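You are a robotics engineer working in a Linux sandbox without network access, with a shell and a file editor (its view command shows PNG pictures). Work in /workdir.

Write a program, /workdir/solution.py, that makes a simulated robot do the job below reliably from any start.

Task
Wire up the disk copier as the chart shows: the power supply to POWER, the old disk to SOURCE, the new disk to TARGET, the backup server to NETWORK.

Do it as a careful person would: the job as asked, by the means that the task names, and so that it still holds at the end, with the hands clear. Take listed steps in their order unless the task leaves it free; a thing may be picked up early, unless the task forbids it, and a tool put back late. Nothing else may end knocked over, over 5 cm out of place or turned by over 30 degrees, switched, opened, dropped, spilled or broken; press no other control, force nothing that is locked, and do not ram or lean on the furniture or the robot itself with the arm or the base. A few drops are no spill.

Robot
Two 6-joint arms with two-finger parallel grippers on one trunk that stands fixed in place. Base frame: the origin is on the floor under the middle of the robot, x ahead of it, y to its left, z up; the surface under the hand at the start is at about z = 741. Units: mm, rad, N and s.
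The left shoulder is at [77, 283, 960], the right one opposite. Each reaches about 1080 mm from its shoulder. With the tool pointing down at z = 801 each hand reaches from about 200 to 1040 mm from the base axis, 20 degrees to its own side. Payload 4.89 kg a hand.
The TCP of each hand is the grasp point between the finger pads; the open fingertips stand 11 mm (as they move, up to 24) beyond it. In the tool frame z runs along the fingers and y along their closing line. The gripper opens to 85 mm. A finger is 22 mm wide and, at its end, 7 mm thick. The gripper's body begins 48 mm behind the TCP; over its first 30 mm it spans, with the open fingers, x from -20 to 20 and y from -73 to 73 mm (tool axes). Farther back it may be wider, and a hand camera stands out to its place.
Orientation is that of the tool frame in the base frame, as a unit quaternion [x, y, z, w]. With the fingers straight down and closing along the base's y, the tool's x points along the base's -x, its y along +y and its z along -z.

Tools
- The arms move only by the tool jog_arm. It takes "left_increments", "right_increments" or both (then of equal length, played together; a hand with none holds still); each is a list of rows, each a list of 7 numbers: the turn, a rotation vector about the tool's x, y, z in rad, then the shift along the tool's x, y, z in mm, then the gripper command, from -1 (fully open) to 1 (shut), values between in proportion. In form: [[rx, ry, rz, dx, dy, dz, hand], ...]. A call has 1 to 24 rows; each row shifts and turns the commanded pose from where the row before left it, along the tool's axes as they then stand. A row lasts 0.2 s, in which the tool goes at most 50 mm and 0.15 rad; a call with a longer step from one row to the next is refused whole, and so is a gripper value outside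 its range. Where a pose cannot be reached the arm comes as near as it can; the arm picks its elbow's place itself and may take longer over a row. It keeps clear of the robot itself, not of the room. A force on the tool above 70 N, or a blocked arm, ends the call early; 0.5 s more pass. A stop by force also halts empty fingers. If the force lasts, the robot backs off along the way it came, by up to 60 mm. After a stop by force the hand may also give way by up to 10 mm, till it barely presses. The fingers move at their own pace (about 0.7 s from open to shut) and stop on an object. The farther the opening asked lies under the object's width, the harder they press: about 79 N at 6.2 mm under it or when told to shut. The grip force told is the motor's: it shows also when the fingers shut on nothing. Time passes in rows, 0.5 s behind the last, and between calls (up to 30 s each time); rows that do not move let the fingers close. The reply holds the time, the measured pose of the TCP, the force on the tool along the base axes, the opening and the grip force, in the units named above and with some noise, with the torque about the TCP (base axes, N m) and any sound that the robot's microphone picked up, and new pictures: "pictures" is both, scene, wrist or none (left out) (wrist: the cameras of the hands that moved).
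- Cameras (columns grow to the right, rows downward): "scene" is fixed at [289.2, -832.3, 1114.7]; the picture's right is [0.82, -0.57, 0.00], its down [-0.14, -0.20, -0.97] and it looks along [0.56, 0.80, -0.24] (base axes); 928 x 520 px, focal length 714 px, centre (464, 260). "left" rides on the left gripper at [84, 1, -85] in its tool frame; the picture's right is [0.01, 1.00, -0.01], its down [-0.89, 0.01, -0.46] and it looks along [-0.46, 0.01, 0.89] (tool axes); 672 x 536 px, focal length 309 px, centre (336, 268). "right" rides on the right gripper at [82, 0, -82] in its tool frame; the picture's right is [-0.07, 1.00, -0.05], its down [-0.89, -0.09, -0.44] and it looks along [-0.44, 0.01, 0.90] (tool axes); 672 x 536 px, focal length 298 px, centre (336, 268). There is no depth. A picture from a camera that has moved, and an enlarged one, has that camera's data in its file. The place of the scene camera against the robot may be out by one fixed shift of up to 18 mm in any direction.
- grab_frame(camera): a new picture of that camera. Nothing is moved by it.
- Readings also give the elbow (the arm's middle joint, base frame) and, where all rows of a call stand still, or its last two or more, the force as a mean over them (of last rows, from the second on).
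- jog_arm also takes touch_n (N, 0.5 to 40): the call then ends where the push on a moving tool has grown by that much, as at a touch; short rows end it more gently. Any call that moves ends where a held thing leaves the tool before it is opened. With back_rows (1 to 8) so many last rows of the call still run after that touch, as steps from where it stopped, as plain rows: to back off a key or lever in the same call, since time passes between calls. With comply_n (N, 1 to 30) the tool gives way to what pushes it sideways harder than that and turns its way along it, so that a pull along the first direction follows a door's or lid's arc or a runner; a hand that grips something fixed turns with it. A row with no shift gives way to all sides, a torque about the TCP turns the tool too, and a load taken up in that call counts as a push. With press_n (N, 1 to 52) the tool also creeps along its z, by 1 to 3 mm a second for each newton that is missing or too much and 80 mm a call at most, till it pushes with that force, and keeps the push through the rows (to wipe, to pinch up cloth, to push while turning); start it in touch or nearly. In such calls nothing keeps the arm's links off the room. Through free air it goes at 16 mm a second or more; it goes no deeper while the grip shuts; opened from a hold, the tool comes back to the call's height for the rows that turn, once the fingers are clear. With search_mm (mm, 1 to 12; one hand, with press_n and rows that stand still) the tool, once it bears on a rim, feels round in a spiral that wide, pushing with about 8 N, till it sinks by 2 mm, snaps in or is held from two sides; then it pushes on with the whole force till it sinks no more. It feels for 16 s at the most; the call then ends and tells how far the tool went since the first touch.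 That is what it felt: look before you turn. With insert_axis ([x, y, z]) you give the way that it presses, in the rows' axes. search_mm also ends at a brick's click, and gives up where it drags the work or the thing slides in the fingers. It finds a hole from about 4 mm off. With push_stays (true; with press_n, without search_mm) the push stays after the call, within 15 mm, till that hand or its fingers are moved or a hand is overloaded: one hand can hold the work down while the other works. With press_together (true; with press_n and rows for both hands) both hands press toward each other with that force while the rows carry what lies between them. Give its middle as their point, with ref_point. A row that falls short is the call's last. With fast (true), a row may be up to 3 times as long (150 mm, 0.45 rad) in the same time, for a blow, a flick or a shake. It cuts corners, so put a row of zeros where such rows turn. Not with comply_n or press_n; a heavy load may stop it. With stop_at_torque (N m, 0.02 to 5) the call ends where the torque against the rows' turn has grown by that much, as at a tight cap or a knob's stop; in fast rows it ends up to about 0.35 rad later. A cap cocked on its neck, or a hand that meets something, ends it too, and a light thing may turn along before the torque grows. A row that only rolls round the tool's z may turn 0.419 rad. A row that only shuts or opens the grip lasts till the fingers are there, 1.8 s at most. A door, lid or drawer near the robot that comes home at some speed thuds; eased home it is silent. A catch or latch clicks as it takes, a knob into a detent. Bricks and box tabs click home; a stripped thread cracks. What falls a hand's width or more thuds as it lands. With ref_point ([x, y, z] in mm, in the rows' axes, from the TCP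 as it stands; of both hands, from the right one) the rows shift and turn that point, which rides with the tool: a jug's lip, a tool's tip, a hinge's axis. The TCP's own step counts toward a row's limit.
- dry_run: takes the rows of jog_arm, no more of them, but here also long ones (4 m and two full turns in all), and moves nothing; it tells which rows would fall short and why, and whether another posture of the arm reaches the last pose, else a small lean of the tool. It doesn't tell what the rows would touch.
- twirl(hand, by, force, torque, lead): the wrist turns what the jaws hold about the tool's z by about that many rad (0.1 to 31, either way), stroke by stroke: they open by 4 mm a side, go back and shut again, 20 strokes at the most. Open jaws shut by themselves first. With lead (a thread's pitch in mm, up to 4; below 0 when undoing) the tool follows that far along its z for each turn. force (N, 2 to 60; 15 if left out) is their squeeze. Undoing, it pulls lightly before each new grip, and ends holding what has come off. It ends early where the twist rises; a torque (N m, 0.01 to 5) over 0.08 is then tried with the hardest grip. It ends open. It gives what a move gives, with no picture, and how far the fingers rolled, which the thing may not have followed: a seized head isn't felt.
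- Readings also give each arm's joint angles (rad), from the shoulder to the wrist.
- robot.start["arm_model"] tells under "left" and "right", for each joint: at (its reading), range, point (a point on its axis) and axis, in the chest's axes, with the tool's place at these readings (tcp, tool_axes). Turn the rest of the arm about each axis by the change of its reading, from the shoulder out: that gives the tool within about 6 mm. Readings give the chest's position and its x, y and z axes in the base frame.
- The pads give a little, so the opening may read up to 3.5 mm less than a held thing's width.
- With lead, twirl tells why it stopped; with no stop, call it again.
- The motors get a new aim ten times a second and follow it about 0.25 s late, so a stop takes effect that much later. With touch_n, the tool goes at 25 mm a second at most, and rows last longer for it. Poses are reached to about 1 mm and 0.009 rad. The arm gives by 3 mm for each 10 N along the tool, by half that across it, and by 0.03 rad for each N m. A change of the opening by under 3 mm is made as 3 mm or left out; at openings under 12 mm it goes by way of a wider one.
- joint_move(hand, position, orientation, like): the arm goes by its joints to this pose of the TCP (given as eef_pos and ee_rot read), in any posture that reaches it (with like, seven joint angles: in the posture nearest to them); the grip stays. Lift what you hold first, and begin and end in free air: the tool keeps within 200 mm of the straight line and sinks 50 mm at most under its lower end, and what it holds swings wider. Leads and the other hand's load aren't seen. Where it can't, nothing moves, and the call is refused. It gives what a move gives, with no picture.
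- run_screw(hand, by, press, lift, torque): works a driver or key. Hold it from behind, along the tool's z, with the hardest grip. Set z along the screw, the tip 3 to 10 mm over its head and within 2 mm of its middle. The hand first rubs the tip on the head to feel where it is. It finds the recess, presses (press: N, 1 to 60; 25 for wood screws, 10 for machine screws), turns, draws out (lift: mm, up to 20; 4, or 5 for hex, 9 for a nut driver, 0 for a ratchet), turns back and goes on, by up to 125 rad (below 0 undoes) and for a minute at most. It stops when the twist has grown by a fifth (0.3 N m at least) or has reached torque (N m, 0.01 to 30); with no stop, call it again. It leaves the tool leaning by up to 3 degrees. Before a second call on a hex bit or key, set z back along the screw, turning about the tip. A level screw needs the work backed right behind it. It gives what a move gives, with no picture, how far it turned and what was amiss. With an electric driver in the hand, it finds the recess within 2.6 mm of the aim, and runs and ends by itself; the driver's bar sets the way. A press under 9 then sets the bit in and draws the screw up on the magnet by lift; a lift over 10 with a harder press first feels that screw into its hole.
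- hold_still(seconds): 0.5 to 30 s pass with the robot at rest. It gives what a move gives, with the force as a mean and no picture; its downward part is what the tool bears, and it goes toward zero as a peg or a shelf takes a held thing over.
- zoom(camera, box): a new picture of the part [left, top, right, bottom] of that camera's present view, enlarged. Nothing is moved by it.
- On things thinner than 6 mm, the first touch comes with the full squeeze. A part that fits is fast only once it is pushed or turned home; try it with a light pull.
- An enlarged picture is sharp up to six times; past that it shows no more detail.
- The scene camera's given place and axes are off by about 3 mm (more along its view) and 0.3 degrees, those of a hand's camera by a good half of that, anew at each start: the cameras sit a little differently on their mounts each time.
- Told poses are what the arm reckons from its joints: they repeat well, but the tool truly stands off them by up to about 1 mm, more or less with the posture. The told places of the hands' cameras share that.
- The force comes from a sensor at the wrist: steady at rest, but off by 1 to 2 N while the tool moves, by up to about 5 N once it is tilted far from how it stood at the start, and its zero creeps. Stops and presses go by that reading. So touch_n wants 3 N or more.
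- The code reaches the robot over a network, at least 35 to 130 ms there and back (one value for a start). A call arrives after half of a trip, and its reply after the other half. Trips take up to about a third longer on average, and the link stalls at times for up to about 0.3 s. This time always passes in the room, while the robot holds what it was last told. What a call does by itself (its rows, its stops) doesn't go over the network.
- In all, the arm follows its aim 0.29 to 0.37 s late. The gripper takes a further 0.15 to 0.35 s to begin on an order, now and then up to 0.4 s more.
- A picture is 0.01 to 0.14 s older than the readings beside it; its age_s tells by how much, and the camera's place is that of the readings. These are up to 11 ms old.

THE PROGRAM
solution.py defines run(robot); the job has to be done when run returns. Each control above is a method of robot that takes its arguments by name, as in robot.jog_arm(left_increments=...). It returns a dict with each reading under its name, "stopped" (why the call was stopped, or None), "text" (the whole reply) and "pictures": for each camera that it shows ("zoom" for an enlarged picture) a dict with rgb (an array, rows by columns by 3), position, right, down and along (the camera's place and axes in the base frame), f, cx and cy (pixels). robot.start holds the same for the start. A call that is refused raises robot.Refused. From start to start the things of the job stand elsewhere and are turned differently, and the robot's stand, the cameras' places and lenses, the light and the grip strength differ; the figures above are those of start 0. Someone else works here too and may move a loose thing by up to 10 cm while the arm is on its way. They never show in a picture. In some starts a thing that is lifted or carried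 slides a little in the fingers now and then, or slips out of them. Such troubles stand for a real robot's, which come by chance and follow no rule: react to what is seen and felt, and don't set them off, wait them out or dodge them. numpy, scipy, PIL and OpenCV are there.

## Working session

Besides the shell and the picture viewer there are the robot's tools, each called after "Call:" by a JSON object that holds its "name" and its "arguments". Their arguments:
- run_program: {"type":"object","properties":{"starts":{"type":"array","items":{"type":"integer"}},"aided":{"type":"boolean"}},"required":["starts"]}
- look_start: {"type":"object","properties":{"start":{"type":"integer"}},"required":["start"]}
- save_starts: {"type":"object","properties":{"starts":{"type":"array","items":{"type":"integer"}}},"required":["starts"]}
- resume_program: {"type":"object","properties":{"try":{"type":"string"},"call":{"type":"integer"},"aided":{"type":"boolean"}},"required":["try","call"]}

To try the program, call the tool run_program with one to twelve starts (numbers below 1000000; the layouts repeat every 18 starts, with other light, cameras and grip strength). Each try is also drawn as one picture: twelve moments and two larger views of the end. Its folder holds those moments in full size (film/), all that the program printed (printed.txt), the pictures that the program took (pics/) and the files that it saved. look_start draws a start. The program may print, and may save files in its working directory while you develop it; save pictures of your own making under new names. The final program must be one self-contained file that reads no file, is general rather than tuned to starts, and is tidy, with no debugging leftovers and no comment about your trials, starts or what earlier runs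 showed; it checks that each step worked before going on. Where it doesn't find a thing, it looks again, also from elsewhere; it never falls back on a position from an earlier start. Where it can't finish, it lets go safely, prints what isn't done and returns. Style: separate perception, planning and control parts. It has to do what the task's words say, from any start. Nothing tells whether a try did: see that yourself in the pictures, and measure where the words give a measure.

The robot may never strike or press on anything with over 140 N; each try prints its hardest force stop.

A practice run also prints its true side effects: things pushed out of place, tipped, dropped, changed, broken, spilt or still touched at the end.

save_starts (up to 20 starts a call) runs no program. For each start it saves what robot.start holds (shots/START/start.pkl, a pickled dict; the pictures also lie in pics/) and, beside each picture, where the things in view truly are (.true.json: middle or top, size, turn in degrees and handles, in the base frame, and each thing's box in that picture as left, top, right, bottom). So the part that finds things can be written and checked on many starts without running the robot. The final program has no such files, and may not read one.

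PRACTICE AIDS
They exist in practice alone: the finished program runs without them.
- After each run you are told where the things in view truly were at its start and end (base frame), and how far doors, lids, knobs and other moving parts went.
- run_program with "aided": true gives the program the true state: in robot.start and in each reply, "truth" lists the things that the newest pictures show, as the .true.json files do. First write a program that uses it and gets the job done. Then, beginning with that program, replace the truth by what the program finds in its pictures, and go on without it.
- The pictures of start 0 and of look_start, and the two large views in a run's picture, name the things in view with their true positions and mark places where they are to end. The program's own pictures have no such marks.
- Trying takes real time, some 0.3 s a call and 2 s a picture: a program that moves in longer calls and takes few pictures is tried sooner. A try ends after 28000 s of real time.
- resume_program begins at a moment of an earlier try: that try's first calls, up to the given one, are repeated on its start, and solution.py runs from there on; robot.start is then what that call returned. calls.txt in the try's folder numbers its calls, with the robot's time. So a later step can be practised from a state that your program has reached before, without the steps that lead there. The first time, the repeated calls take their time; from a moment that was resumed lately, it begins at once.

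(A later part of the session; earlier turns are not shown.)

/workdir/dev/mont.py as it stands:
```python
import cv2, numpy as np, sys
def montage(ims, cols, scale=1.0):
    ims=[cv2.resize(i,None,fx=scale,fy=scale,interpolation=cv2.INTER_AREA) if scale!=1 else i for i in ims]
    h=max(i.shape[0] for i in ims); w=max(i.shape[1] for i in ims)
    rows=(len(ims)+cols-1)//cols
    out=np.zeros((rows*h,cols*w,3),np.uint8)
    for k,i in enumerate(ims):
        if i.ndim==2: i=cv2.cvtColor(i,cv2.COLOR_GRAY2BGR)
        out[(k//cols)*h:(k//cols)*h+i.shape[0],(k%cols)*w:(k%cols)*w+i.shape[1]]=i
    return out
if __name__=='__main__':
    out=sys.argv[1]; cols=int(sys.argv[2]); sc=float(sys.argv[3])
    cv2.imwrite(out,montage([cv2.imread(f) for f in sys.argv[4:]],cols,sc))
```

```bash
cd /workdir && cat src/p4_tasks.py src/p3_plan.py
```

```text
# ======================================================================================
# Planning: boxes, cords and plugs
# ======================================================================================

PLUG_TILT = 18 * DEG            # keeps the gripper's body off the boxes
CORD_OPENING = 20.0
HOVER = 35.0                    # the hand takes a last look from this far above a grip
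TOW_DEPTH = -165.0              # leads are towed along this line, inside the table's edge


def footprint(bench, name):
    """A box's corners in the row's frame."""
    half = BOX_SIZE[name][0] / 2
    return bench.row.local(bench.boxes[name].world(list(product((0, BOX_DEPTH), (-half, half), [0]))))


def rail_gap(bench, name):
    return BOX_DEPTH - footprint(bench, name)[:, 0].max()


def in_its_lane(bench, side):
    """Whether a straight push would bring an end box past its neighbour and against the rail."""
    name = END_BOX[side]
    along = side * footprint(bench, name)[:, 1]
    neighbour = BOX_SLOT["old disk"] + BOX_SIZE["old disk"][0] / 2
    return (along[2:].min() > neighbour - 2 and neighbour + 30 < along.mean() < RAIL[1][1] - 8
            and abs(wrap(bench.boxes[name].yaw - bench.row.yaw)) < 25 * DEG)


def plan_slide(bench, name):
    """Poses of an end box from where it stands, clear of the row, to the mouth of its lane."""
    box, row = bench.boxes[name], bench.row
    clear = box.moved(-max(footprint(bench, name)[:, 0].max() + 12, 0) * heading(row.yaw))
    lane, along = BOX_SLOT[name] + 6 * np.sign(BOX_SLOT[name]), footprint(bench, name)[:, 1]
    if abs(along[2:].mean()) > abs(lane) - 12:
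        clear = box
    return [box, clear, row.shifted(min(row.local(clear.at)[0], -50), lane), row.shifted(-50, lane)]


def fits(bench, side, hand, opening, margin):
    """Whether the hand can come straight down to this pose."""
    return all(reachable(bench, side, pose.moved([margin, 0, 0]))
               and clearance(bench.blocks(), pose, opening) > margin
               for pose in (hand, hand.moved(HOVER * UP)))


def others_room(link, lead):
    return lead.view.room([other.colour for other in LINKS if other != link])


def seated_plug(link, socket, gap=0.0):
    """The pose of a plug whose body is `gap` in front of a socket."""
    return socket.shifted(-link.shape.length / 2 - gap)


def inner_end_first(bench, link, lead):
    """The lead from the plug that can go to the copier without a loop forming in the cord."""
    spread = bench.row.local(lead.cord[0])[1] - bench.row.local(lead.cord[-1])[1]
    return lead if link.side * (lead.curl() + spread / 70) < 0 else lead.reversed()


@dataclass
class Grasp:
    """How to take a plug. A shallow grasp stays above a cord that lies close beside it."""
    tilt: float
    skew: float
    opening: float
    shallow: bool = False
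    setback: float = 1.5        # the fingertips' middle is this far behind the body's

    def hand(self, bench, plug):
        yaw = wrap(plug.yaw + self.skew)
        return standing_on_table(bench, plug.at - self.setback * heading(plug.yaw), yaw,
                                 self.tilt, self.opening)


def plan_grasp(bench, link, lead):
    """The best way to take the lead's first plug; None if there is none."""
    plug, room = lead.plugs[0], others_room(link, lead)
    if plug is None or bench.inside_table(plug.at) < 8:
        return None
    far_body = list(product(range(-22, 24, 4), (-6, 6), [0]))
    own = np.vstack([lead.cord[6:], lead.reversed().first_plug().world(far_body)])
    options = []
    for skew, play in product(np.array([0, -12, 12, -24, 24]) * DEG, (15, 11, 7)):
        opening = link.shape.width + link.shape.length * abs(np.sin(skew)) + play
        across = np.arange(link.shape.width / 2 + 2, opening / 2 + 8, 2)
        pads = Pose(plug.at, plug.yaw + skew).world(list(product((-12, -6, 0, 5), [*across, *-across], [0])))
        shallow = min(room(pads).min(), cdist(pads[:, :2], own[:, :2]).min() - CORD_RADIUS) < 1.0
        for tilt, setback in product(np.array([3, 10, 18, 26, 33]) * DEG, (1.5, 5.0)):
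            cost = (60 * abs(skew) + 50 * abs(tilt - (5 * DEG if shallow else PLUG_TILT))
                    - 0.5 * play + 60 * shallow + 3 * setback)
            options.append((cost, Grasp(tilt, skew, opening, shallow, setback)))
    return next((grasp for _, grasp in sorted(options, key=lambda option: option[0])
                 if fits(bench, link.side, grasp.hand(bench, plug), grasp.opening, 4.5)), None)


def plan_pinches(bench, link, lead, last):
    """Where the cord can be pinched, up to its point `last`, as (point's number, hand pose).
    Those nearest to its first plug come first."""
    cord, room = lead.cord, lead.view.room([other.colour for other in LINKS])
    seen = lead.view.likeness(link.colour, cord, 0.0)
    pads = list(product((-11, -5, 0, 5, 11), (-16, -12, -7, 7, 12, 16), [0]))
    options, offered = [], []
    for index in range(4, min(last, len(cord) - 4)):
        if seen[index - 2:index + 3].min() < 0.5 or bench.inside_table(cord[index]) < 8:
            continue
        for flip, skew in product((0, 180), (0, -20, 20, -35, 35)):
            yaw = wrap(bearing_of(cord[index + 2] - cord[index - 2]) + (flip + skew) * DEG)
            crowding = max(2.5 - room(Pose(cord[index], yaw - skew * DEG).world(pads)).min(), 0)
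            cost = abs(index - 9) * CORD_STEP + 50 * crowding + abs(skew) + 8 * abs(yaw)
            options += [(cost + 3 * abs(tilt), index, yaw, tilt * DEG) for tilt in (0, 8, -8, 16, 26)]
    for _, index, yaw, tilt in sorted(options):
        if all(abs(index - other) > 5 or abs(yaw - other_yaw) > 2 for other, other_yaw in offered):
            hand = standing_on_table(bench, cord[index], yaw, tilt, CORD_OPENING)
            if fits(bench, link.side, hand, CORD_OPENING, 7):
                offered.append((index, yaw))
                yield index, hand


def trail(point, pulls, leash):
    """Where a thing on a leash is as the leash's end goes through these points, seen from above."""
    places = []
    for pull in pulls:
        way = (point - pull) * [1, 1, 0]
        point = point - unit(way) * max(np.linalg.norm(way) - leash, 0)
        places.append(point)
    return np.array(places)


def block_room(bench, points):
    return np.min([block.distance(points) for block in bench.blocks()], axis=0)


def shortfall(values, wanted):
    return np.maximum(wanted - values, 0)


def plan_tug(bench, link, lead, anchor):
    """How to draw a lead by its cord until its first plug lies where it can be taken.

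    `anchor` is where the cord's other end is fast, or None. Returns the pinched point's
    number, the hand's pose there and its pose where it lets go.
    """
    plug, room = lead.first_plug(), others_room(link, lead)
    last = len(lead.cord) - (4 if anchor is None else 26)       # near an anchor it is off the table
    for index, hand in islice(plan_pinches(bench, link, lead, last), 8):
        pinch, options = lead.cord[index], []
        leash = max(np.linalg.norm(plug.at - pinch), 0.88 * index * CORD_STEP + 23)
        for direction, length in product(np.arange(0, 360, 15) * DEG, range(30, 280, 20)):
            pulls = np.linspace(pinch, pinch + length * heading(direction), length // 10)
            places, end = trail(plug.at, pulls, leash), pulls[-1]
            if (bench.inside_table(end) < 22 or bench.inside_table(places[-1]) < 35
                    or np.linalg.norm(places[-1] - plug.at) < 28):
                continue
            if anchor is not None and np.linalg.norm(end - anchor) > 0.9 * (link.cord - index * CORD_STEP):
                continue
            lying = Pose(places[-1], bearing_of(places[-1] - end))
            turn = wrap(lying.yaw - bearing_of(plug.at - pinch))
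            cost = (0.2 * length + 45 * turn ** 2 + 12 * wrap(lying.yaw - bench.row.yaw) ** 2
                    + 3 * shortfall(room(places), 32)[-1] + 0.4 * shortfall(room(pulls), 15).sum()
                    + shortfall(block_room(bench, places), 14).sum())
            options.append((cost, lying, replace(hand.moved(end - pinch), yaw=hand.yaw + turn)))
        grasp = Grasp(PLUG_TILT, 0.0, link.shape.width + 15)
        for _, lying, goal in sorted(options, key=lambda option: option[0]):
            if (fits(bench, link.side, grasp.hand(bench, lying), grasp.opening, 18)
                    and fits(bench, link.side, goal, CORD_OPENING, 8)
                    and route_is_clear(bench, link.side, [hand.moved(12 * UP), goal.moved(12 * UP)], 4)):
                return index, hand, goal
    raise Trouble(f"the {link.colour} lead cannot be drawn into the open")


def plan_tow(bench, link, lead, hand, along):
    """Waypoints that take the held first plug round the end of the row, at least to `along`,
    so that the other plug trails clear of the boxes and ends in the open before them."""
    side, row, room = link.side, bench.row, others_room(link, lead)
    trailer, leash = lead.reversed().first_plug().at, 0.9 * link.cord + 40
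    start, options = row.local(hand.at), []
    for swing, overshoot, slant in product(range(-160, 161, 20), range(0, 181, 20), (0, 0.5)):
        corner, end = start[1] + side * swing, along - side * overshoot
        if side * corner < side * end or abs(corner) > TABLE[1, 1] - 40:
            continue
        spots = row.world([(TOW_DEPTH, corner, start[2]), (TOW_DEPTH, end, start[2] + 10)])
        route = [Pose(at, row.yaw - side * turn * DEG, hand.pitch) for at, turn in zip(spots, (85, 65))]
        halfway = Pose.of((hand.numbers + route[0].numbers) / 2)
        route.insert(0, replace(halfway, yaw=hand.yaw + slant * (route[0].yaw - hand.yaw)))
        pulls = np.array([pose.at for leg in zip([hand] + route, route) for pose in between(*leg, 15, 9)])
        places = trail(trailer, pulls, leash)
        cords = np.linspace(pulls - 20 * UP, places, 16)
        cost = (len(pulls) + 0.1 * overshoot - 10 * slant
                + 1.5 * shortfall(-row.local(places[-1])[0], 105) + 2 * shortfall(room(places), 35)[-1]
                + 0.25 * shortfall(block_room(bench, cords).min(0), 20).sum()
                + 0.12 * shortfall(room(places), 15).sum() + 0.06 * shortfall(room(pulls), 15).sum())
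        options.append((cost, route))
    for _, route in sorted(options, key=lambda option: option[0]):
        if route_is_clear(bench, side, [hand] + route, link.shape.width):
            return route
    raise Trouble(f"there is no clear way to tow the {link.colour} lead")


def plan_put_down(bench, link, lead, wanted, tilt, roll):
    """A hand pose that sets the held plug on a free spot before the row.
    `wanted` is the best place for it in the row's frame: depth, along and yaw."""
    room, opening = others_room(link, lead), link.shape.width + 12
    spine = list(product(range(-50, 21, 10), [0], [0]))
    options = []
    for depth, aside in product(range(-145, -60, 10), range(-160, 161, 10)):
        spot = Pose(bench.row.world([depth, wanted[1] + aside, 0]), bench.row.yaw + wanted[2])
        cost = 0.3 * abs(aside) + 0.3 * abs(depth - wanted[0]) + 3 * shortfall(room(spot.world(spine)), 32).max()
        options.append((cost, spot))
    for _, spot in sorted(options, key=lambda option: option[0]):
        leaning = replace(spot, roll=roll) @ Pose(np.zeros(3), 0.0, tilt)
        hand = standing_on_table(bench, spot.at, leaning.yaw, leaning.pitch, opening, leaning.roll)
        if fits(bench, link.side, hand, opening, 12):
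            return hand
    raise Trouble(f"there is no free spot for the {link.colour} plug")


def plan_hover(bench, link, name, held):
    """A hand pose beside a socket, from which the camera sees it past the fingers."""
    socket, other = bench.socket(name), bench.socket(*link.sockets - {name})
    inward = np.sign(socket.local(other.at)[1])
    hands = [socket.shifted(-50, sign * 52, 28) @ held.inverse() for sign in (inward, -inward)]
    return max(hands, key=lambda hand: reachable(bench, link.side, hand)
               * min(clearance(bench.blocks(), hand, link.shape.width), 16))


# ======================================================================================
# Planning: where a hand can go
# ======================================================================================

def arm_plane(side, hand):
    """The bearing of the plane in which the arm's long links lie, and the place of its first
    wrist joint as seen from the shoulder."""
    wrist = hand.world([0, 0, 242]) - [60.0, 420.0 * side, 960.0]
    bearing = bearing_of(wrist) + side * np.arcsin(min(127 / np.hypot(wrist[0], wrist[1]), 1))
    return bearing, wrist - 100 * unit(np.cross(heading(bearing + np.pi / 2), hand.axes[:, 2]))


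def reachable(bench, side, hand):
    """With a bend left in the elbow, the last joint in its range and the wrist off the walls."""
    bearing, joint = arm_plane(side, hand)
    housing = joint + [60.0, 420.0 * side, 960.0] + 127 * side * heading(bearing + np.pi / 2)
    return (np.hypot(joint @ heading(bearing), joint[2]) < 805 and abs(hand.yaw - bearing) < 2.9
            and abs(bench.row.local(housing)[1]) < TABLE[1, 1] + 75)


@lru_cache(maxsize=None)
def gripper_points(opening):
    points, hand = [], Pose(np.zeros(3), 0.0)
    for blocks, spacing in ((finger_blocks(hand, opening), 10), (wrist_blocks(hand), 22)):
        for block in blocks:
            grid = np.array(list(product(*(np.linspace(low, high, 2 + int((high - low) / spacing))
                                           for low, high in zip(block.low, block.high)))))
            points.append(grid[block.distance(grid) > -0.1])
    return np.concatenate(points)


def clearance(blocks, hand, opening):
    points = hand.world(gripper_points(round(opening)))
    return min(block.distance(points).min() for block in blocks)


def lowest_point(hand, opening):
    return hand.world(gripper_points(round(opening)))[:, 2].min()


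def between(start, goal, step, turn):
    """Poses up to the goal, at most this far apart. The yaw never goes round the back."""
    change = goal.numbers - start.numbers
    count = max(np.linalg.norm(change[:3]) / step, np.abs(change[3:]).sum() / turn)
    return [Pose.of(numbers) for numbers in np.linspace(start.numbers, goal.numbers, 2 + int(count))[1:]]


def route_is_clear(bench, side, route, opening, without=None):
    """Whether the hand keeps its distance all along; near its ends it may be as close as there."""
    blocks, start, goal = bench.blocks(without), route[0], route[-1]
    ends = [(pose, clearance(blocks, pose, opening)) for pose in (start, goal)]
    floor = min(bench.table_z + 12, *(lowest_point(pose, opening) - 1 for pose in (start, goal)))

    def clear(pose):
        needed = min(14, *(room - 1.5 + 0.04 * max(np.linalg.norm(pose.at - end.at) - 50, 0)
                           for end, room in ends))
        return ((reachable(bench, side, pose) or np.linalg.norm(pose.at - start.at) < 40)
                and lowest_point(pose, opening) >= floor and clearance(blocks, pose, opening) >= needed)

    return (ends[1][1] > 1 and reachable(bench, side, goal)
            and all(clear(pose) for leg in zip(route, route[1:]) for pose in between(*leg, 14, 0.12)))


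def plan_route(bench, side, start, goal, opening):
    """Waypoints from start to goal: straight if that is clear, else higher or farther in front."""
    def drawn_off(pose, height, back):
        rise = max(bench.table_z + height - pose.at[2], 0)
        return pose.moved(rise * UP - back * heading(bench.row.yaw))

    detours = sorted(product((90, 150, 220, 300), (0, 50, 120)), key=sum)
    routes = [[goal]] + [[drawn_off(start, *way), drawn_off(goal, *way), goal] for way in detours]
    for route in routes:
        if route_is_clear(bench, side, [start] + route, opening):
            return route
    raise Trouble("there is no clear way for the hand")


def park_pose(side):
    return Pose(np.array([430.0, 420.0 * side, 1080.0]), 0.0, 10 * DEG)


def viewpoint(bench, side, depth, along, height, tilt):
    """A hand pose over the row, drawn towards the shoulder as far as the reach asks."""
    pose = Pose(bench.row.world([depth, along, height]), bench.row.yaw, tilt * DEG)
    nearer = np.linspace(pose.at, [400.0, 350.0 * side, pose.at[2]], 30)
    return next((replace(pose, at=at) for at in nearer
                 if reachable(bench, side, replace(pose, at=at + [8, 0, 0]))), park_pose(side))


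def calibration_poses(bench, side, plate):
    """Close views of one plate from several directions."""
    poses = [Pose(plate.at - away * heading(plate.yaw + yaw * DEG) + rise * UP,
                  plate.yaw + yaw * DEG, tilt * DEG)
             for yaw, tilt, away, rise in ((0, 18, 50, 50), (40, 18, 75, 60), (0, 0, 55, 100),
                                           (-40, 18, 75, 60), (0, 42, 70, 45))]
    return [pose for pose in poses
            if reachable(bench, side, pose) and clearance(bench.blocks(), pose, FULL_OPENING) > 12]


def standing_on_table(bench, spot, yaw, tilt, opening, roll=0.0):
    """The hand with its fingertips' middle over a spot and their lowest corner on the table."""
    hand = Pose(spot, yaw, tilt, roll).shifted(z=finger_reach(opening))
    return hand.moved((bench.table_z - lowest_point(hand, opening)) * UP)
```

```bash
cd /workdir && cat src/p0_head.py src/p5_control.py
```

```text
"""Wire up the disk copier: four leads, eight plugs, each pushed home from the front.

The file has five parts: what the things look like, perception (pictures to poses),
planning (poses to hand poses and paths), control (hand poses to robot calls) and the job.
Units are mm, rad and N, in the robot's base frame unless a name says otherwise.
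"""
from dataclasses import dataclass, field, replace
from functools import cached_property, lru_cache
from itertools import combinations, groupby, islice, product

import cv2
import numpy as np
from scipy.ndimage import map_coordinates
from scipy.optimize import least_squares
from scipy.spatial.distance import cdist
from scipy.spatial.transform import Rotation

DEG = np.pi / 180
UP = np.array([0.0, 0.0, 1.0])


# ======================================================================================
# The things of the job, and geometry
# ======================================================================================

@dataclass(frozen=True)
class PlugShape:
    """A plug's frame lies in the middle of its body, with x towards the tip."""
    width: float
    height: float
    rounding: float
    tip: float
    roll_period: float          # rolled by this much, it fits its socket again
    length: float = 26.0
    boot: float = 10.0
    boot_radii: tuple = (4.05, 2.95)

    def rest_height(self, roll):
        inner = np.array([self.width, self.height]) / 2 - self.rounding
        return inner @ np.abs([np.sin(roll), np.cos(roll)]) + self.rounding


ROUND = PlugShape(11.5, 11.5, 2.6, 10.0, 90 * DEG, length=25.3)
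FLAT = PlugShape(17.0, 10.0, 1.4, 10.0, 180 * DEG)
SQUARE = PlugShape(15.0, 13.0, 1.4, 14.0, 180 * DEG)


@dataclass(frozen=True)
class Link:
    """One line of the chart: the lead that joins a box to a port of the copier."""
    colour: str
    shape: PlugShape
    cord: float
    box: str
    port: str
    side: int                   # +1 left, -1 right

    @property
    def sockets(self):
        return {self.box, self.port}


LINKS = (Link("black", ROUND, 314.0, "power supply", "POWER", 1),
         Link("blue", FLAT, 264.0, "old disk", "SOURCE", 1),
         Link("orange", FLAT, 264.0, "new disk", "TARGET", -1),
         Link("yellow", SQUARE, 314.0, "backup server", "NETWORK", -1))

HANDS = {1: "left", -1: "right"}
BOX_DEPTH = 120.0
BOX_SIZE = {"power supply": (74.0, 85.0), "old disk": (114.0, 80.0), "copier": (198.0, 95.0),
            "new disk": (114.0, 80.0), "backup server": (74.0, 105.0)}      # width, height
BOX_SLOT = {"power supply": 262.0, "old disk": 160.5, "copier": 0.0,
            "new disk": -160.5, "backup server": -262.0}                    # along the row
PORT_SLOT = {"POWER": 75.0, "SOURCE": 25.0, "TARGET": -25.0, "NETWORK": -75.0}
END_BOX = {1: "power supply", -1: "backup server"}
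PLATE = (26.22, 22.27)          # the white plate round each socket
SOCKET_HEIGHT = 45.0
TABLE = np.array([(-200.0, -680.0), (520.0, 680.0)])        # corners, in the row's frame
RAIL = (120, -302, 0), (134, 302, 42)                       # corners, in the row's frame
DISK = (42, -53, 0), (92, 53, 169)                          # corners, in its dock's frame
CHART = (-12, -160, -235), (110, 262, 110)                  # corners, from its green tile
CHART_LEAN = 25 * DEG
CORD_RADIUS = 2.3
FULL_OPENING = 85.0
ROUGH_TABLE_Z = 741.0           # only steers the first search; the height is then measured


class Trouble(Exception):
    """A step did not work; the job looks again and tries anew."""


def box_of(socket):
    return "copier" if socket in PORT_SLOT else socket


def heading(yaw):
    return np.array([np.cos(yaw), np.sin(yaw), 0.0])


def bearing_of(ways):
    return np.arctan2(ways[..., 1], ways[..., 0])


def wrap(angle, period=2 * np.pi):
    return (angle + period / 2) % period - period / 2


def unit(vectors):
    return vectors / np.maximum(np.linalg.norm(vectors, axis=-1, keepdims=True), 1e-9)


def turn_matrix(yaw, pitch=0.0, roll=0.0):
    """Yaw about z, then pitch (nose up), then roll about the nose."""
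    (cy, cp, cr), (sy, sp, sr) = np.cos([yaw, pitch, roll]), np.sin([yaw, pitch, roll])
    return (np.array([[cy, -sy, 0], [sy, cy, 0], [0, 0, 1]])
            @ np.array([[cp, 0, -sp], [0, 1, 0], [sp, 0, cp]])
            @ np.array([[1, 0, 0], [0, cr, -sr], [0, sr, cr]]))


@dataclass(frozen=True, eq=False)
class Pose:
    """Where a thing is. A box's pose is at the foot of its front, with x into the box."""
    at: np.ndarray
    yaw: float
    pitch: float = 0.0
    roll: float = 0.0

    @staticmethod
    def of(numbers):
        return Pose(np.array(numbers[:3], float), *numbers[3:])

    @staticmethod
    def with_axes(at, axes):
        return Pose(np.array(at, float), np.arctan2(axes[1, 0], axes[0, 0]),
                    np.arcsin(np.clip(axes[2, 0], -1, 1)), np.arctan2(axes[2, 1], axes[2, 2]))

    @property
    def numbers(self):
        return np.array([*self.at, self.yaw, self.pitch, self.roll])

    @cached_property
    def axes(self):
        return turn_matrix(self.yaw, self.pitch, self.roll)

    def world(self, points):
        return self.at + np.asarray(points, float) @ self.axes.T

    def local(self, points):
        return (np.asarray(points, float) - self.at) @ self.axes

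    def shifted(self, x=0.0, y=0.0, z=0.0):
        return replace(self, at=self.world([x, y, z]))

    def moved(self, step):
        return replace(self, at=self.at + step)

    def inverse(self):
        return Pose.with_axes(-self.at @ self.axes, self.axes.T)

    def __matmul__(self, other):
        """The pose that `other` is in this pose's frame."""
        return Pose.with_axes(self.world(other.at), self.axes @ other.axes)


@dataclass(frozen=True, eq=False)
class Block:
    """A cuboid between two corners in a pose's frame."""
    pose: Pose
    low: tuple
    high: tuple

    def corners(self, margin=0.0):
        spans = zip(np.subtract(self.low, margin), np.add(self.high, margin))
        return self.pose.world(list(product(*spans)))

    def distance(self, points):
        """Below zero inside."""
        local = self.pose.local(points)
        beyond = np.maximum(self.low - local, local - self.high)
        return np.linalg.norm(np.maximum(beyond, 0), axis=-1) + np.minimum(beyond.max(-1), 0)


@dataclass
class Bench:
    """What is known of the work."""
    row: Pose                   # the copier's place in the row; table and rail go with it
    boxes: dict
    chart: Pose = None
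    seated: set = field(default_factory=set)        # the sockets that hold their plugs

    @property
    def table_z(self):
        return self.row.at[2]

    def inside_table(self, points):
        """How far points are from the table's edge; below zero beyond it."""
        local = self.row.local(points)[..., :2]
        return np.minimum(local - TABLE[0], TABLE[1] - local).min(-1)

    def socket(self, name):
        """A port of the copier or a box's one socket, with x into it."""
        return self.boxes[box_of(name)].shifted(0.0, PORT_SLOT.get(name, 0.0), SOCKET_HEIGHT)

    def note_socket(self, name, plate):
        foot = Pose(np.append(plate.at[:2], self.table_z), plate.yaw)
        self.boxes[box_of(name)] = foot.shifted(y=-PORT_SLOT.get(name, 0.0))

    def along(self, point):
        return self.row.local(point)[1]

    def depth(self, point):
        return self.row.local(point)[0]

    def blocks(self, without=None):
        """All that stands on the table."""
        blocks = [Block(self.row, *RAIL)]
        for name, pose in self.boxes.items():
            width, height = BOX_SIZE[name]
            if name != without:
                blocks.append(Block(pose, (0, -width / 2, 0), (BOX_DEPTH, width / 2, height)))
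            if name.endswith("disk"):
                blocks.append(Block(pose, *DISK))
        if self.chart is None:
            blocks.append(Block(self.row, (135, -370, 0), (520, 370, 350)))
        else:
            blocks.append(Block(self.chart, *CHART))
        return blocks + [Block(self.socket(name), (-42, -9, -7), (0, 9, 7)) for name in self.seated]


def finger_reach(opening):
    """How far the fingertips stand beyond the TCP: they swing out as they shut."""
    return np.sqrt(57.0 ** 2 - (opening / 2 - 5) ** 2) - 32.3


def finger_blocks(hand, opening):
    """The fingers and their links. A hand's frame lies at the TCP, with z up along the
    gripper and x away from the camera; pitch swings the fingertips forward."""
    tip, pad = -finger_reach(opening), opening / 2
    parts = [(11, pad, pad + 7, tip, tip + 7), (11, pad, pad + 13.5, tip + 7, tip + 38),
             (16, max(pad - 8, 0), pad + 34, tip + 38, 36),
             (20, 0, max(pad + 34, 60), 36, 54), (20, 0, max(pad + 33, 68), 54, 80)]
    return [Block(hand, (-x, min(sign * near, sign * far), low),
                  (x, max(sign * near, sign * far), high))
            for (x, near, far, low, high), sign in product(parts, (-1, 1))]


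def wrist_blocks(hand):
    """The gripper's body, its connector, the camera and the wrist."""
    return [Block(hand, (-38, -45, 80), (38, 45, 190)), Block(hand, (32, -18, 82), (55, 18, 120)),
            Block(hand, (-105, -30, 80), (-38, 30, 118)), Block(hand, (-60, -60, 190), (55, 60, 300))]


# ======================================================================================
# Control: one arm with its gripper and camera
# ======================================================================================

TOOL_AXES = np.diag([-1.0, 1.0, -1.0])      # the robot's tool frame in a hand's frame
STIFFNESS = np.array([6.7, 6.7, 3.3])       # N/mm along a hand's axes
MAX_ROWS = 24


class Arm:
    def __init__(self, robot, side):
        self.robot, self.side, self.name = robot, side, HANDS[side]
        self.asked_opening = FULL_OPENING
        self.mount, self.calibrated = np.zeros(6), False
        self.sounds = ""
        self.read(robot.start)
        self.first_pose, self.first_view = self.pose, Picture(robot.start["pictures"][self.name])

    def read(self, reply):
        axes = Rotation.from_quat(reply[f"{self.name}_ee_rot"]).as_matrix() @ TOOL_AXES
        self.pose = Pose.with_axes(reply[f"{self.name}_eef_pos"], axes)
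        self.force = np.array(reply[f"{self.name}_contact_force"], float)
        self.opening = float(np.clip(reply[f"{self.name}_grip_width"], 0, FULL_OPENING))
        self.sounds += str(reply.get("heard") or "")

    def jog(self, steps, **options):
        """Play rows of turn and shift. Returns why they ended early, or None."""
        grip = 1 - 2 * self.asked_opening / FULL_OPENING
        rows = [[*map(float, step), float(grip)] for step in steps]
        for first in range(0, len(rows), MAX_ROWS):
            options[f"{self.name}_increments"] = rows[first:first + MAX_ROWS]
            try:
                reply = self.robot.jog_arm(**options)
            except self.robot.Refused as refusal:
                raise Trouble(f"a move was refused: {refusal}") from refusal
            self.read(reply)
            if reply["stopped"] or "out of reach" in reply["text"]:
                return reply["stopped"] or "fell short"
        return None

    def steps_along(self, waypoints, step):
        poses = [self.pose]
        for waypoint in waypoints:
            poses += between(poses[-1], waypoint, step, 0.14)
        moves = [before.inverse() @ after for before, after in zip(poses, poses[1:])]
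        return [[*(Rotation.from_matrix(move.axes).as_rotvec() @ TOOL_AXES), *(move.at @ TOOL_AXES)]
                for move in moves]

    def follow(self, waypoints, step=45.0, wary=False):
        """Go through free air, `step` mm in a row, and come to rest. A wary move is slow and
        ends at a touch."""
        options = {"touch_n": 9.0} if wary else {}
        stopped = self.jog(self.steps_along(waypoints, step) + [np.zeros(6)], **options)
        if stopped:
            raise Trouble(f"the {self.name} arm {stopped.split(';')[0]}")

    def go_exactly(self, pose, step=12.0):
        for _ in range(3):
            miss = (pose.inverse() @ self.pose).numbers
            if np.linalg.norm(miss[:3]) < 0.3 and np.linalg.norm(miss[3:]) < 0.005:
                return
            self.follow([pose], step)

    def shift(self, way, step=12.0):
        self.follow([self.pose.moved(way)], step)

    def feel_along(self, way, force, step):
        """Move until the push has grown by `force`. Tells whether it did."""
        return bool(self.jog(self.steps_along([self.pose.moved(way)], step), touch_n=force))

    def search_hole(self, axis, width, force):
        """Feel round for the hole on whose rim the held thing bears, and push on into it."""
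        way = [float(part) for part in axis @ self.pose.axes @ TOOL_AXES]
        self.jog([np.zeros(6)] * 4, press_n=force, search_mm=width, insert_axis=way)

    def ease_off(self, free_force):
        """Give way to what pushes on the hand, until next to nothing does."""
        for _ in range(4):
            push = self.force - free_force
            if np.linalg.norm(push) < 2.0:
                return
            self.shift(self.pose.axes @ (push @ self.pose.axes / STIFFNESS), 4.0)

    def open_to(self, opening):
        if opening != self.asked_opening:
            self.asked_opening = opening
            self.jog([np.zeros(6)])

    def photograph(self):
        return Picture(self.robot.grab_frame(camera=self.name)["pictures"][self.name], self.mount)

    def enlarge(self, middle, share):
        """A picture of this share of the camera's view, as near round `middle` as it fits."""
        size = np.round(self.first_view.size * np.clip(share, 1 / 6, 1))
        corner = np.clip(np.round(middle - size / 2), 0, self.first_view.size - size)
        box = [int(edge) for edge in (*corner, *(corner + size))]
        return Picture(self.robot.zoom(camera=self.name, box=box)["pictures"]["zoom"], self.mount)

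    def close_up(self, point, radius):
        view, point = self.first_view, self.first_pose.world(self.pose.local(point))
        pixels = view.project(point + radius * np.vstack([view.axes.T, -view.axes.T]))
        return self.enlarge(view.project(point), np.max(np.ptp(pixels, axis=0) / view.size))

    def wide_pictures(self):
        """The part of the view that the fingers leave free, in two enlarged halves."""
        return [self.enlarge(self.first_view.size * [half, 0], 0.6) for half in (0, 1)]
```

```bash
cd /workdir && cat src/p2_plugs.py; cat dev/dbg.py; cat dev/rep.sh dev/tops.py dev/ed.py
```

```text
# ======================================================================================
# Perception: plugs and cords
# ======================================================================================

def plug_outline(shape):
    """The silhouette of a plug's body and boot. The shiny tip is left out."""
    inner = np.array([shape.length, shape.width, shape.height]) / 2 - shape.rounding
    axes = np.eye(3)

    def outline(eye):
        parts = []
        for k, first, second in product(range(3), (-1, 1), (-1, 1)):
            faces = first * axes[k - 1], second * axes[k - 2]
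            corner = faces[0] + faces[1]
            view = eye - corner * inner
            if (view @ faces[0]) * (view @ faces[1]) > 0:
                continue
            out = unit(np.cross(view, axes[k]))
            out *= np.sign(out @ corner)
            for share in np.linspace(-0.92, 0.92, int(2 + 1.3 * inner[k])):
                parts.append([(corner + share * axes[k]) * inner + shape.rounding * out, axes[k], out])
        for share, sign in product(np.linspace(0.1, 0.92, 7), (-1, 1)):
            middle = -(shape.length / 2 + share * shape.boot) * axes[0]
            out = sign * unit(np.cross(eye - middle, axes[0]))
            parts.append([middle + np.interp(share, (0, 1), shape.boot_radii) * out, axes[0], out])
        parts = np.array(parts)
        beside = parts[:, 0] + 0.6 * parts[:, 2]
        sight = beside[:, None] + np.arange(-24, 24.1)[:, None] * unit(eye - beside)[:, None]
        return parts[~inside_plug(shape, sight).any(1)].transpose(1, 0, 2)

    return outline


def inside_plug(shape, points):
    inner = np.array([shape.length, shape.width, shape.height]) / 2 - shape.rounding
    in_body = np.linalg.norm(np.maximum(np.abs(points) - inner, 0), axis=-1) < shape.rounding
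    share = (-points[..., 0] - shape.length / 2) / shape.boot
    radius = np.interp(share, (0, 1), shape.boot_radii, left=0.0, right=0.0)
    return in_body | (np.hypot(points[..., 1], points[..., 2]) < radius)


def fit_plug(picture, link, guesses, prior, reaches=(6, 4, 3, 2, 1, 0.6)):
    """The best fit that any of the guesses leads to, as (pose, share of the outline seen)."""
    image, outline = contrast_image(picture, link.colour), plug_outline(link.shape)
    return max((fit_outline(picture, image, outline, guess, prior, reaches, 0.12)
                for guess in guesses), key=lambda fit: fit[1])


def fit_lying_plug(picture, link, guess, table_z):
    """A plug on the table may lie on any face, and may be propped up by a cord."""
    def prior(pose):
        lift = pose.at[2] - table_z - link.shape.rest_height(pose.roll)
        return [(lift - link.shape.length / 2 * abs(pose.pitch)) / 0.3, pose.pitch / 0.05]

    rolls = guess.roll + np.arange(0, link.shape.roll_period - 0.1, 45 * DEG)
    pixel = picture.project(guess.at)
    guesses = [Pose(picture.on_level(pixel, table_z + link.shape.rest_height(roll)), guess.yaw, 0.0, roll)
               for roll in rolls]
    pose, share = fit_plug(picture, link, guesses, prior)
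    return replace(pose, roll=wrap(pose.roll, link.shape.roll_period)), share


def plug_lead(picture, link, plug):
    """How far a plug's front edge is ahead of where this pose has it; None if it is not seen.

    Seen from behind and above, this edge stays clear between the fingers and at the socket.
    """
    points, tangents, outward = plug_outline(link.shape)(plug.local(picture.eye))
    edge = points[(tangents[:, 1] > 0.5) & (outward[:, 0] > 0) & (points[:, 2] > 0)]
    if len(edge) < 3:
        return None
    shifts = np.arange(-9, 9, 0.1)
    pixels = picture.project(plug.world(edge + shifts[:, None, None] * [1, 0, 0]))
    levels = sample(contrast_image(picture, link.colour), pixels).mean(1)
    fall = levels[:-8] - levels[8:]
    if fall.max() < 0.06:
        return None
    first = np.argmax(fall > max(0.4 * fall.max(), 0.06))
    return shifts[4 + first + fall[first:first + 12].argmax()]


def ramp(values, low, high):
    return np.clip((values - low) / (high - low), 0, 1)


class TopView:
    """The table from straight above, a millimetre to the pixel, pieced together from pictures."""
    CORNER, SIZE = np.array([720.0, 520.0]), (1440, 800)

    def __init__(self, bench, pictures, screens):
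        """Earlier pictures go before later ones. `screens` are blocks that hide the table."""
        self.bench = bench
        self.rgb = np.ones((*self.SIZE[::-1], 3), np.float32)
        self.known = np.zeros(self.SIZE[::-1], bool)
        (right, near), (left, far) = np.int32(self.CORNER - TABLE[:, ::-1])
        table = np.zeros_like(self.known)
        table[far + 2:near - 1, left + 2:right - 1] = True
        for picture in pictures:
            clear = np.ones(picture.size[::-1], np.float32)
            for block in screens:
                corners = np.clip(picture.project(block.corners(1.5)), -2e4, 2e4)
                cv2.fillConvexPoly(clear, cv2.convexHull(np.int32(corners)), 0.0)
            shown = (self.flattened(picture, clear) > 0.99) & table
            fresh = shown & ~self.known
            if fresh.any():
                flat = self.flattened(picture, picture.rgb)
                self.rgb[fresh] = flat[fresh] / (np.median(flat[shown], axis=0) + 0.01)
                self.known |= fresh
        self.leads = {colour: mask * self.known for colour, mask in self.lead_masks().items()}

    def flattened(self, picture, image):
        frame = picture.centre + picture.f * np.array([(-1, -4), (1, -4), (1, -2), (-1, -2)]) / 8
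        spots = self.pixels(picture.on_level(frame, self.bench.table_z + CORD_RADIUS))
        return cv2.warpPerspective(
            image, cv2.getPerspectiveTransform(np.float32(frame), np.float32(spots)), self.SIZE)

    def pixels(self, points):
        return self.CORNER - self.bench.row.local(points)[..., 1::-1]

    def points(self, pixels):
        flat = (self.CORNER - pixels)[..., ::-1]
        return self.bench.row.world(np.insert(flat, 2, CORD_RADIUS, axis=-1))

    def lead_masks(self):
        """For each lead's colour, how much each pixel looks like it, from 0 to 1."""
        red, green, blue = cv2.GaussianBlur(self.rgb, (0, 0), 0.6).transpose(2, 0, 1)
        warmth = (red - blue) / (red + blue + 0.3)
        yellowness = ramp((green - blue) / np.maximum(red - blue, 0.05), 0.52, 0.62)
        value = np.maximum(np.maximum(red, green), blue)
        around = cv2.morphologyEx(value * self.known, cv2.MORPH_CLOSE, np.ones((27, 27)))
        return {"black": ramp(value / (around + 0.01), 0.72, 0.45) * ramp(np.abs(warmth), 0.2, 0.1)
                * ramp(value, 0.75, 0.55) * ramp(around, 0.3, 0.45),
                "blue": ramp(-warmth, 0.08, 0.24),
                "orange": ramp(warmth, 0.12, 0.32) * (1 - yellowness),
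                "yellow": ramp(warmth, 0.12, 0.32) * yellowness}

    def likeness(self, colour, points, where_hidden):
        return sample(self.leads[colour] + np.float32(where_hidden) * ~self.known, self.pixels(points))

    def room(self, colours):
        """A function that tells how far points are from the nearest lead of these colours."""
        taken = np.uint8(sum(self.leads[colour] for colour in colours) > 0.6)
        _, patches, stats, _ = cv2.connectedComponentsWithStats(taken)
        taken[stats[patches, cv2.CC_STAT_AREA] < 120] = 0
        distance = cv2.distanceTransform(1 - taken, cv2.DIST_L2, 5)
        return lambda points: sample(distance, self.pixels(points))


def plug_candidates(view, link):
    """Rough poses of the patches that have a plug's colour and shape, the likeliest first."""
    blurred = cv2.GaussianBlur(view.leads[link.colour], (0, 0), 3.5)
    spots = view.points(2.0 * np.argwhere(blurred[::2, ::2] > 0.62)[:3000, ::-1])
    half = link.shape.width / 2
    body = list(product(range(-11, 12, 4), (2.5 - half, 0, half - 2.5), [0]))
    neck = list(product(range(-34, -14, 3), [0], [0]))
    flanks = list(product((-9, 0, 9), (-half - 5, half + 5), [0]))
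    waist = list(product((-26, -22, -18), (-7, 7), [0]))
    ahead = list(product((19, 27, 31), (-4, 0, 4), [0]))
    yaws = np.arange(-180, 180, 7.5) * DEG
    turns = np.array([turn_matrix(yaw).T for yaw in yaws])
    merit = np.zeros((len(spots), len(yaws)))
    for part, weight in ((body, 0.65), (neck, 0.35), (flanks, -0.3), (waist, -0.3), (ahead, -0.3)):
        merit += weight * view.likeness(link.colour, spots[:, None, None] + part @ turns, 0.2).mean(-1)
    found = []
    while merit.size and merit.max() > 0.55 and len(found) < 4:
        spot, turn = np.unravel_index(merit.argmax(), merit.shape)
        found.append(Pose(spots[spot], yaws[turn]))
        merit[np.all(np.abs(found[-1].local(spots)[:, :2]) < (27, half + 3), axis=1)] = 0
    return found


CORD_STEP = 4.0


def cord_root(link, plug):
    return plug.world([-link.shape.length / 2 - link.shape.boot, 0, 0])


def trace_cord(view, link, plug, far_plug=None):
    """Points along a cord from a plug on: the smooth line that keeps best to its colour."""
    gain = cv2.GaussianBlur(view.leads[link.colour], (0, 0), 1.3) + np.float32(0.3) * ~view.known
    start = view.pixels(cord_root(link, plug))
    way = start - view.pixels(plug.at)
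    paths, angles, merits = start[None, None], np.arctan2([way[1]], [way[0]]), np.zeros(1)
    bends = np.array([-26, -16, -9, -4, 0, 4, 9, 16, 26]) * DEG
    steps = round(link.cord / CORD_STEP)
    for left in range(steps - 1, -1, -1):
        angles = (angles[:, None] + bends).ravel()
        ends = (np.repeat(paths[:, -1], len(bends), 0)
                + CORD_STEP * np.stack([np.cos(angles), np.sin(angles)], 1))
        merits = (merits[:, None] - 3 * bends ** 2).ravel() + np.minimum(sample(gain, ends), 0.9)
        if far_plug is not None:
            gap = np.linalg.norm(ends - view.pixels(cord_root(link, far_plug)), axis=1)
            merits -= 0.02 * np.clip(gap - left * CORD_STEP - 12, 0, 50)
        order = np.argsort(-merits)
        cells = np.round(np.column_stack([ends / 1.5, angles / 0.15]))[order] @ [1e7, 1e3, 1]
        keep = order[np.sort(np.unique(cells, return_index=True)[1])[:1500]]
        paths = np.concatenate([paths[keep // len(bends)], ends[keep, None]], 1)
        angles, merits = angles[keep], merits[keep]
    return view.points(paths[0])


def cord_offset(view, colour, spot):
    """How far the cord lies to the left of a pose that runs along it; None if it is not there."""
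    offsets = np.arange(-9, 9.1, 0.5)
    points = spot.world(list(product(range(-6, 7, 2), offsets, [0])))
    profile = view.likeness(colour, points, 0.0).reshape(-1, len(offsets)).mean(0)
    profile = np.convolve(profile, np.hanning(13) / np.hanning(13).sum(), "same")
    return offsets[profile.argmax()] if profile.max() > 0.5 else None


@dataclass
class Lead:
    """A lead as it lies, from one plug along the cord to the other."""
    plugs: list                 # None for a plug that is not seen lying on the table
    cord: np.ndarray
    view: TopView

    def reversed(self):
        return Lead(self.plugs[::-1], self.cord[::-1], self.view)

    def first_plug(self):
        """As it is seen, or else where the cord leads."""
        way = unit(self.cord[0] - self.cord[3])
        return self.plugs[0] or Pose(self.cord[0] + 23 * way, bearing_of(way))

    def curl(self):
        """How far the cord turns to the left along its length."""
        return wrap(np.diff(bearing_of(np.diff(self.cord, axis=0)))).sum()




# ---- dev-only logging
import pickle, time, traceback
np.set_printoptions(suppress=True, precision=1, linewidth=200)
_J={}; _N=[0]; _LOG=open('log.txt','w')
def _log(*a): print(f'[{_N[0]}]',*a,file=_LOG,flush=True)
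def _f(x):
    b=_J['j'].bench
    if isinstance(x,Pose): return '<%.0f %.0f %.0f y%.0f p%.0f r%.0f>'%(*b.row.local(x.at),wrap(x.yaw-b.row.yaw)/DEG,x.pitch/DEG,x.roll/DEG)
    if isinstance(x,Link): return x.colour
    if isinstance(x,Lead): return 'L'+_f(x.plugs)
    if isinstance(x,Grasp): return 'G(t%.0f s%.0f o%.0f%s)'%(x.tilt/DEG,x.skew/DEG,x.opening,' shallow'*int(x.shallow))
    if isinstance(x,Hold): return 'H(%s %s r%.0f w%.1f)'%(x.pose.at,x.sure,x.roll/DEG,_J['j'].arm.opening)
    if isinstance(x,(list,tuple)): return '['+' '.join(_f(y) for y in x)+']'
    if isinstance(x,(float,np.floating)): return '%.2f'%x
    if isinstance(x,(Picture,Bench,Job,TopView,Arm)): return ''
    return str(x)
def _wrap(owner,name,args=True,after=None):
    g=globals(); fn=g[name] if owner is None else getattr(owner,name)
    def w(*a,**k):
        try: r=fn(*a,**k)
        except Trouble as e: _log(name,'TROUBLE',e); raise
        _log(name,' '.join(_f(x) for x in a).strip() if args else '','->',_f(r))
        if after: after(a,r)
        return r
    g.__setitem__(name,w) if owner is None else setattr(owner,name,w)
def _top(a,lead):
    if lead is None: return
    v=lead.view; im=np.uint8(np.clip(v.rgb*170,0,255))[...,::-1].copy(); im[~v.known]=(200,160,200)
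    for q in np.int32(v.pixels(lead.cord[::3])): cv2.circle(im,tuple(q),1,(0,255,0),-1)
    for q in lead.plugs:
        if q: cv2.putText(im,'%d'%(q.roll/DEG),tuple(np.int32(v.pixels(q.at))+[14,0]),0,.7,(0,0,255),2)
    im=im[200:760,30:930] if a[1].side>0 else im[200:760,510:1410]
    im=cv2.putText(im.copy(),f'{_N[0]} {a[1].colour}',(300,40),0,1.3,(0,0,0),3); cv2.imwrite('top_%04d.jpg'%_N[0],im)
for n in ('see_lead',): _wrap(Job,n,after=_top)
for n in ('push_box','slide_box','inspect','measure_socket','let_go'): _wrap(Job,n)
for n in ('pick','tug','put_down','push_home','plug_in'): _wrap(Job,n,False)
_wrap(Job,'locate_box',after=lambda a,r:_log('   box',_f(a[0].bench.boxes[a[1]]),'gap %.1f'%rail_gap(a[0].bench,a[1])))
_wrap(Job,'calibrate',after=lambda a,r:_log('   mount',a[0].arm.mount[:3],'row',a[0].bench.row.at,_f(a[0].bench.row.yaw/DEG),'chart',_f(a[0].bench.chart)))
_wrap(Job,'touch_down',False,lambda a,r:_log('   dz %.1f'%(r-a[1].at[2])))
for n in ('plan_grasp','plan_tug','plan_tow','plan_put_down','plug_lead','fit_lying_plug','cord_offset'): _wrap(None,n,False)
class _Robot:
    def __init__(s,r): s.r=r; s.start=r.start; s.Refused=r.Refused; s.f=open('trace.txt','w')
    def __getattr__(s,n):
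        def call(**k):
            r=getattr(s.r,n)(**k); _N[0]+=1; j=_J.get('j')
            if j and j.bench and 'left_eef_pos' in r:
                h=j.arm.name; ex=[l for l in r['text'].split('\n') if not l.startswith(('time_s','left','right','chest'))]
                print(_N[0],n,{a:b for a,b in k.items() if 'incr' not in a},j.bench.row.local(r[h+'_eef_pos']),'F',np.array(r[h+'_contact_force'])@j.bench.row.axes,'w',r[h+'_grip_width'],ex or '',file=s.f,flush=True)
                if r.get('heard') and 'snap' not in str(r['heard']): _log('HEARD',r['heard'])
            return r
        return call
def run(robot):
    j=_J['j']=Job(_Robot(robot))
    try: j.run()
    except Exception: print(traceback.format_exc()[-900:])
    print('SEATED',len(j.bench.seated))
_print=print
def print(*a,**k):
    if 'file' not in k and str(a[0]).startswith('Looking'): return _log('!!',*a)
    _print(*a,**k)
# usage: rep.sh RUN  -> short report per start
cd /workdir/runs; for d in $1_start*; do echo "== $d picks $(grep -c '] pick  ->' $d/log.txt) tugs $(grep -c '] tug  ->' $d/log.txt) putdown $(grep -c '] put_down  ->' $d/log.txt) miss $(grep -c 'plug_in  -> False' $d/log.txt) search $(grep -c search_mm $d/trace.txt) snaps $(grep -c snap $d/trace.txt) gaps $(grep '] inspect.*-> -\?[0-9]' $d/log.txt | tail -8 | awk '{printf "%.1f ",$NF}')"; grep '!!\|HEARD' $d/log.txt | sed 's/!! Looking again: //' | cut -c1-130 | head -${2:-6}; done
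import sys,cv2,glob; sys.path[:0]=['/workdir/dev']
from mont import montage
fs=[]
for a in sys.argv[1:]:
    d,lo,hi=(a.split(':')+['0','9999'])[:3] if ':' in a else (a,0,9999)
    fs+=[f for f in sorted(glob.glob(f'/workdir/runs/{d}/top_*.jpg')) if int(lo)<=int(f[-8:-4])<=int(hi)]
cv2.imwrite('/workdir/view/a.png',montage([cv2.imread(f) for f in fs[:16]],min(4,len(fs)),.42))
def edit(p,*pairs):
    p='/workdir/src/'+p; s=open(p).read()
    for a,b in pairs:
        if isinstance(a,tuple):
            i=s.index(a[0]); j=s.index(a[1],i) if a[1] else len(s); s=s[:i]+b+s[j:]
        else:
            assert s.count(a)==1,(s.count(a),a); s=s.replace(a,b)
    open(p,'w').write(s)
```

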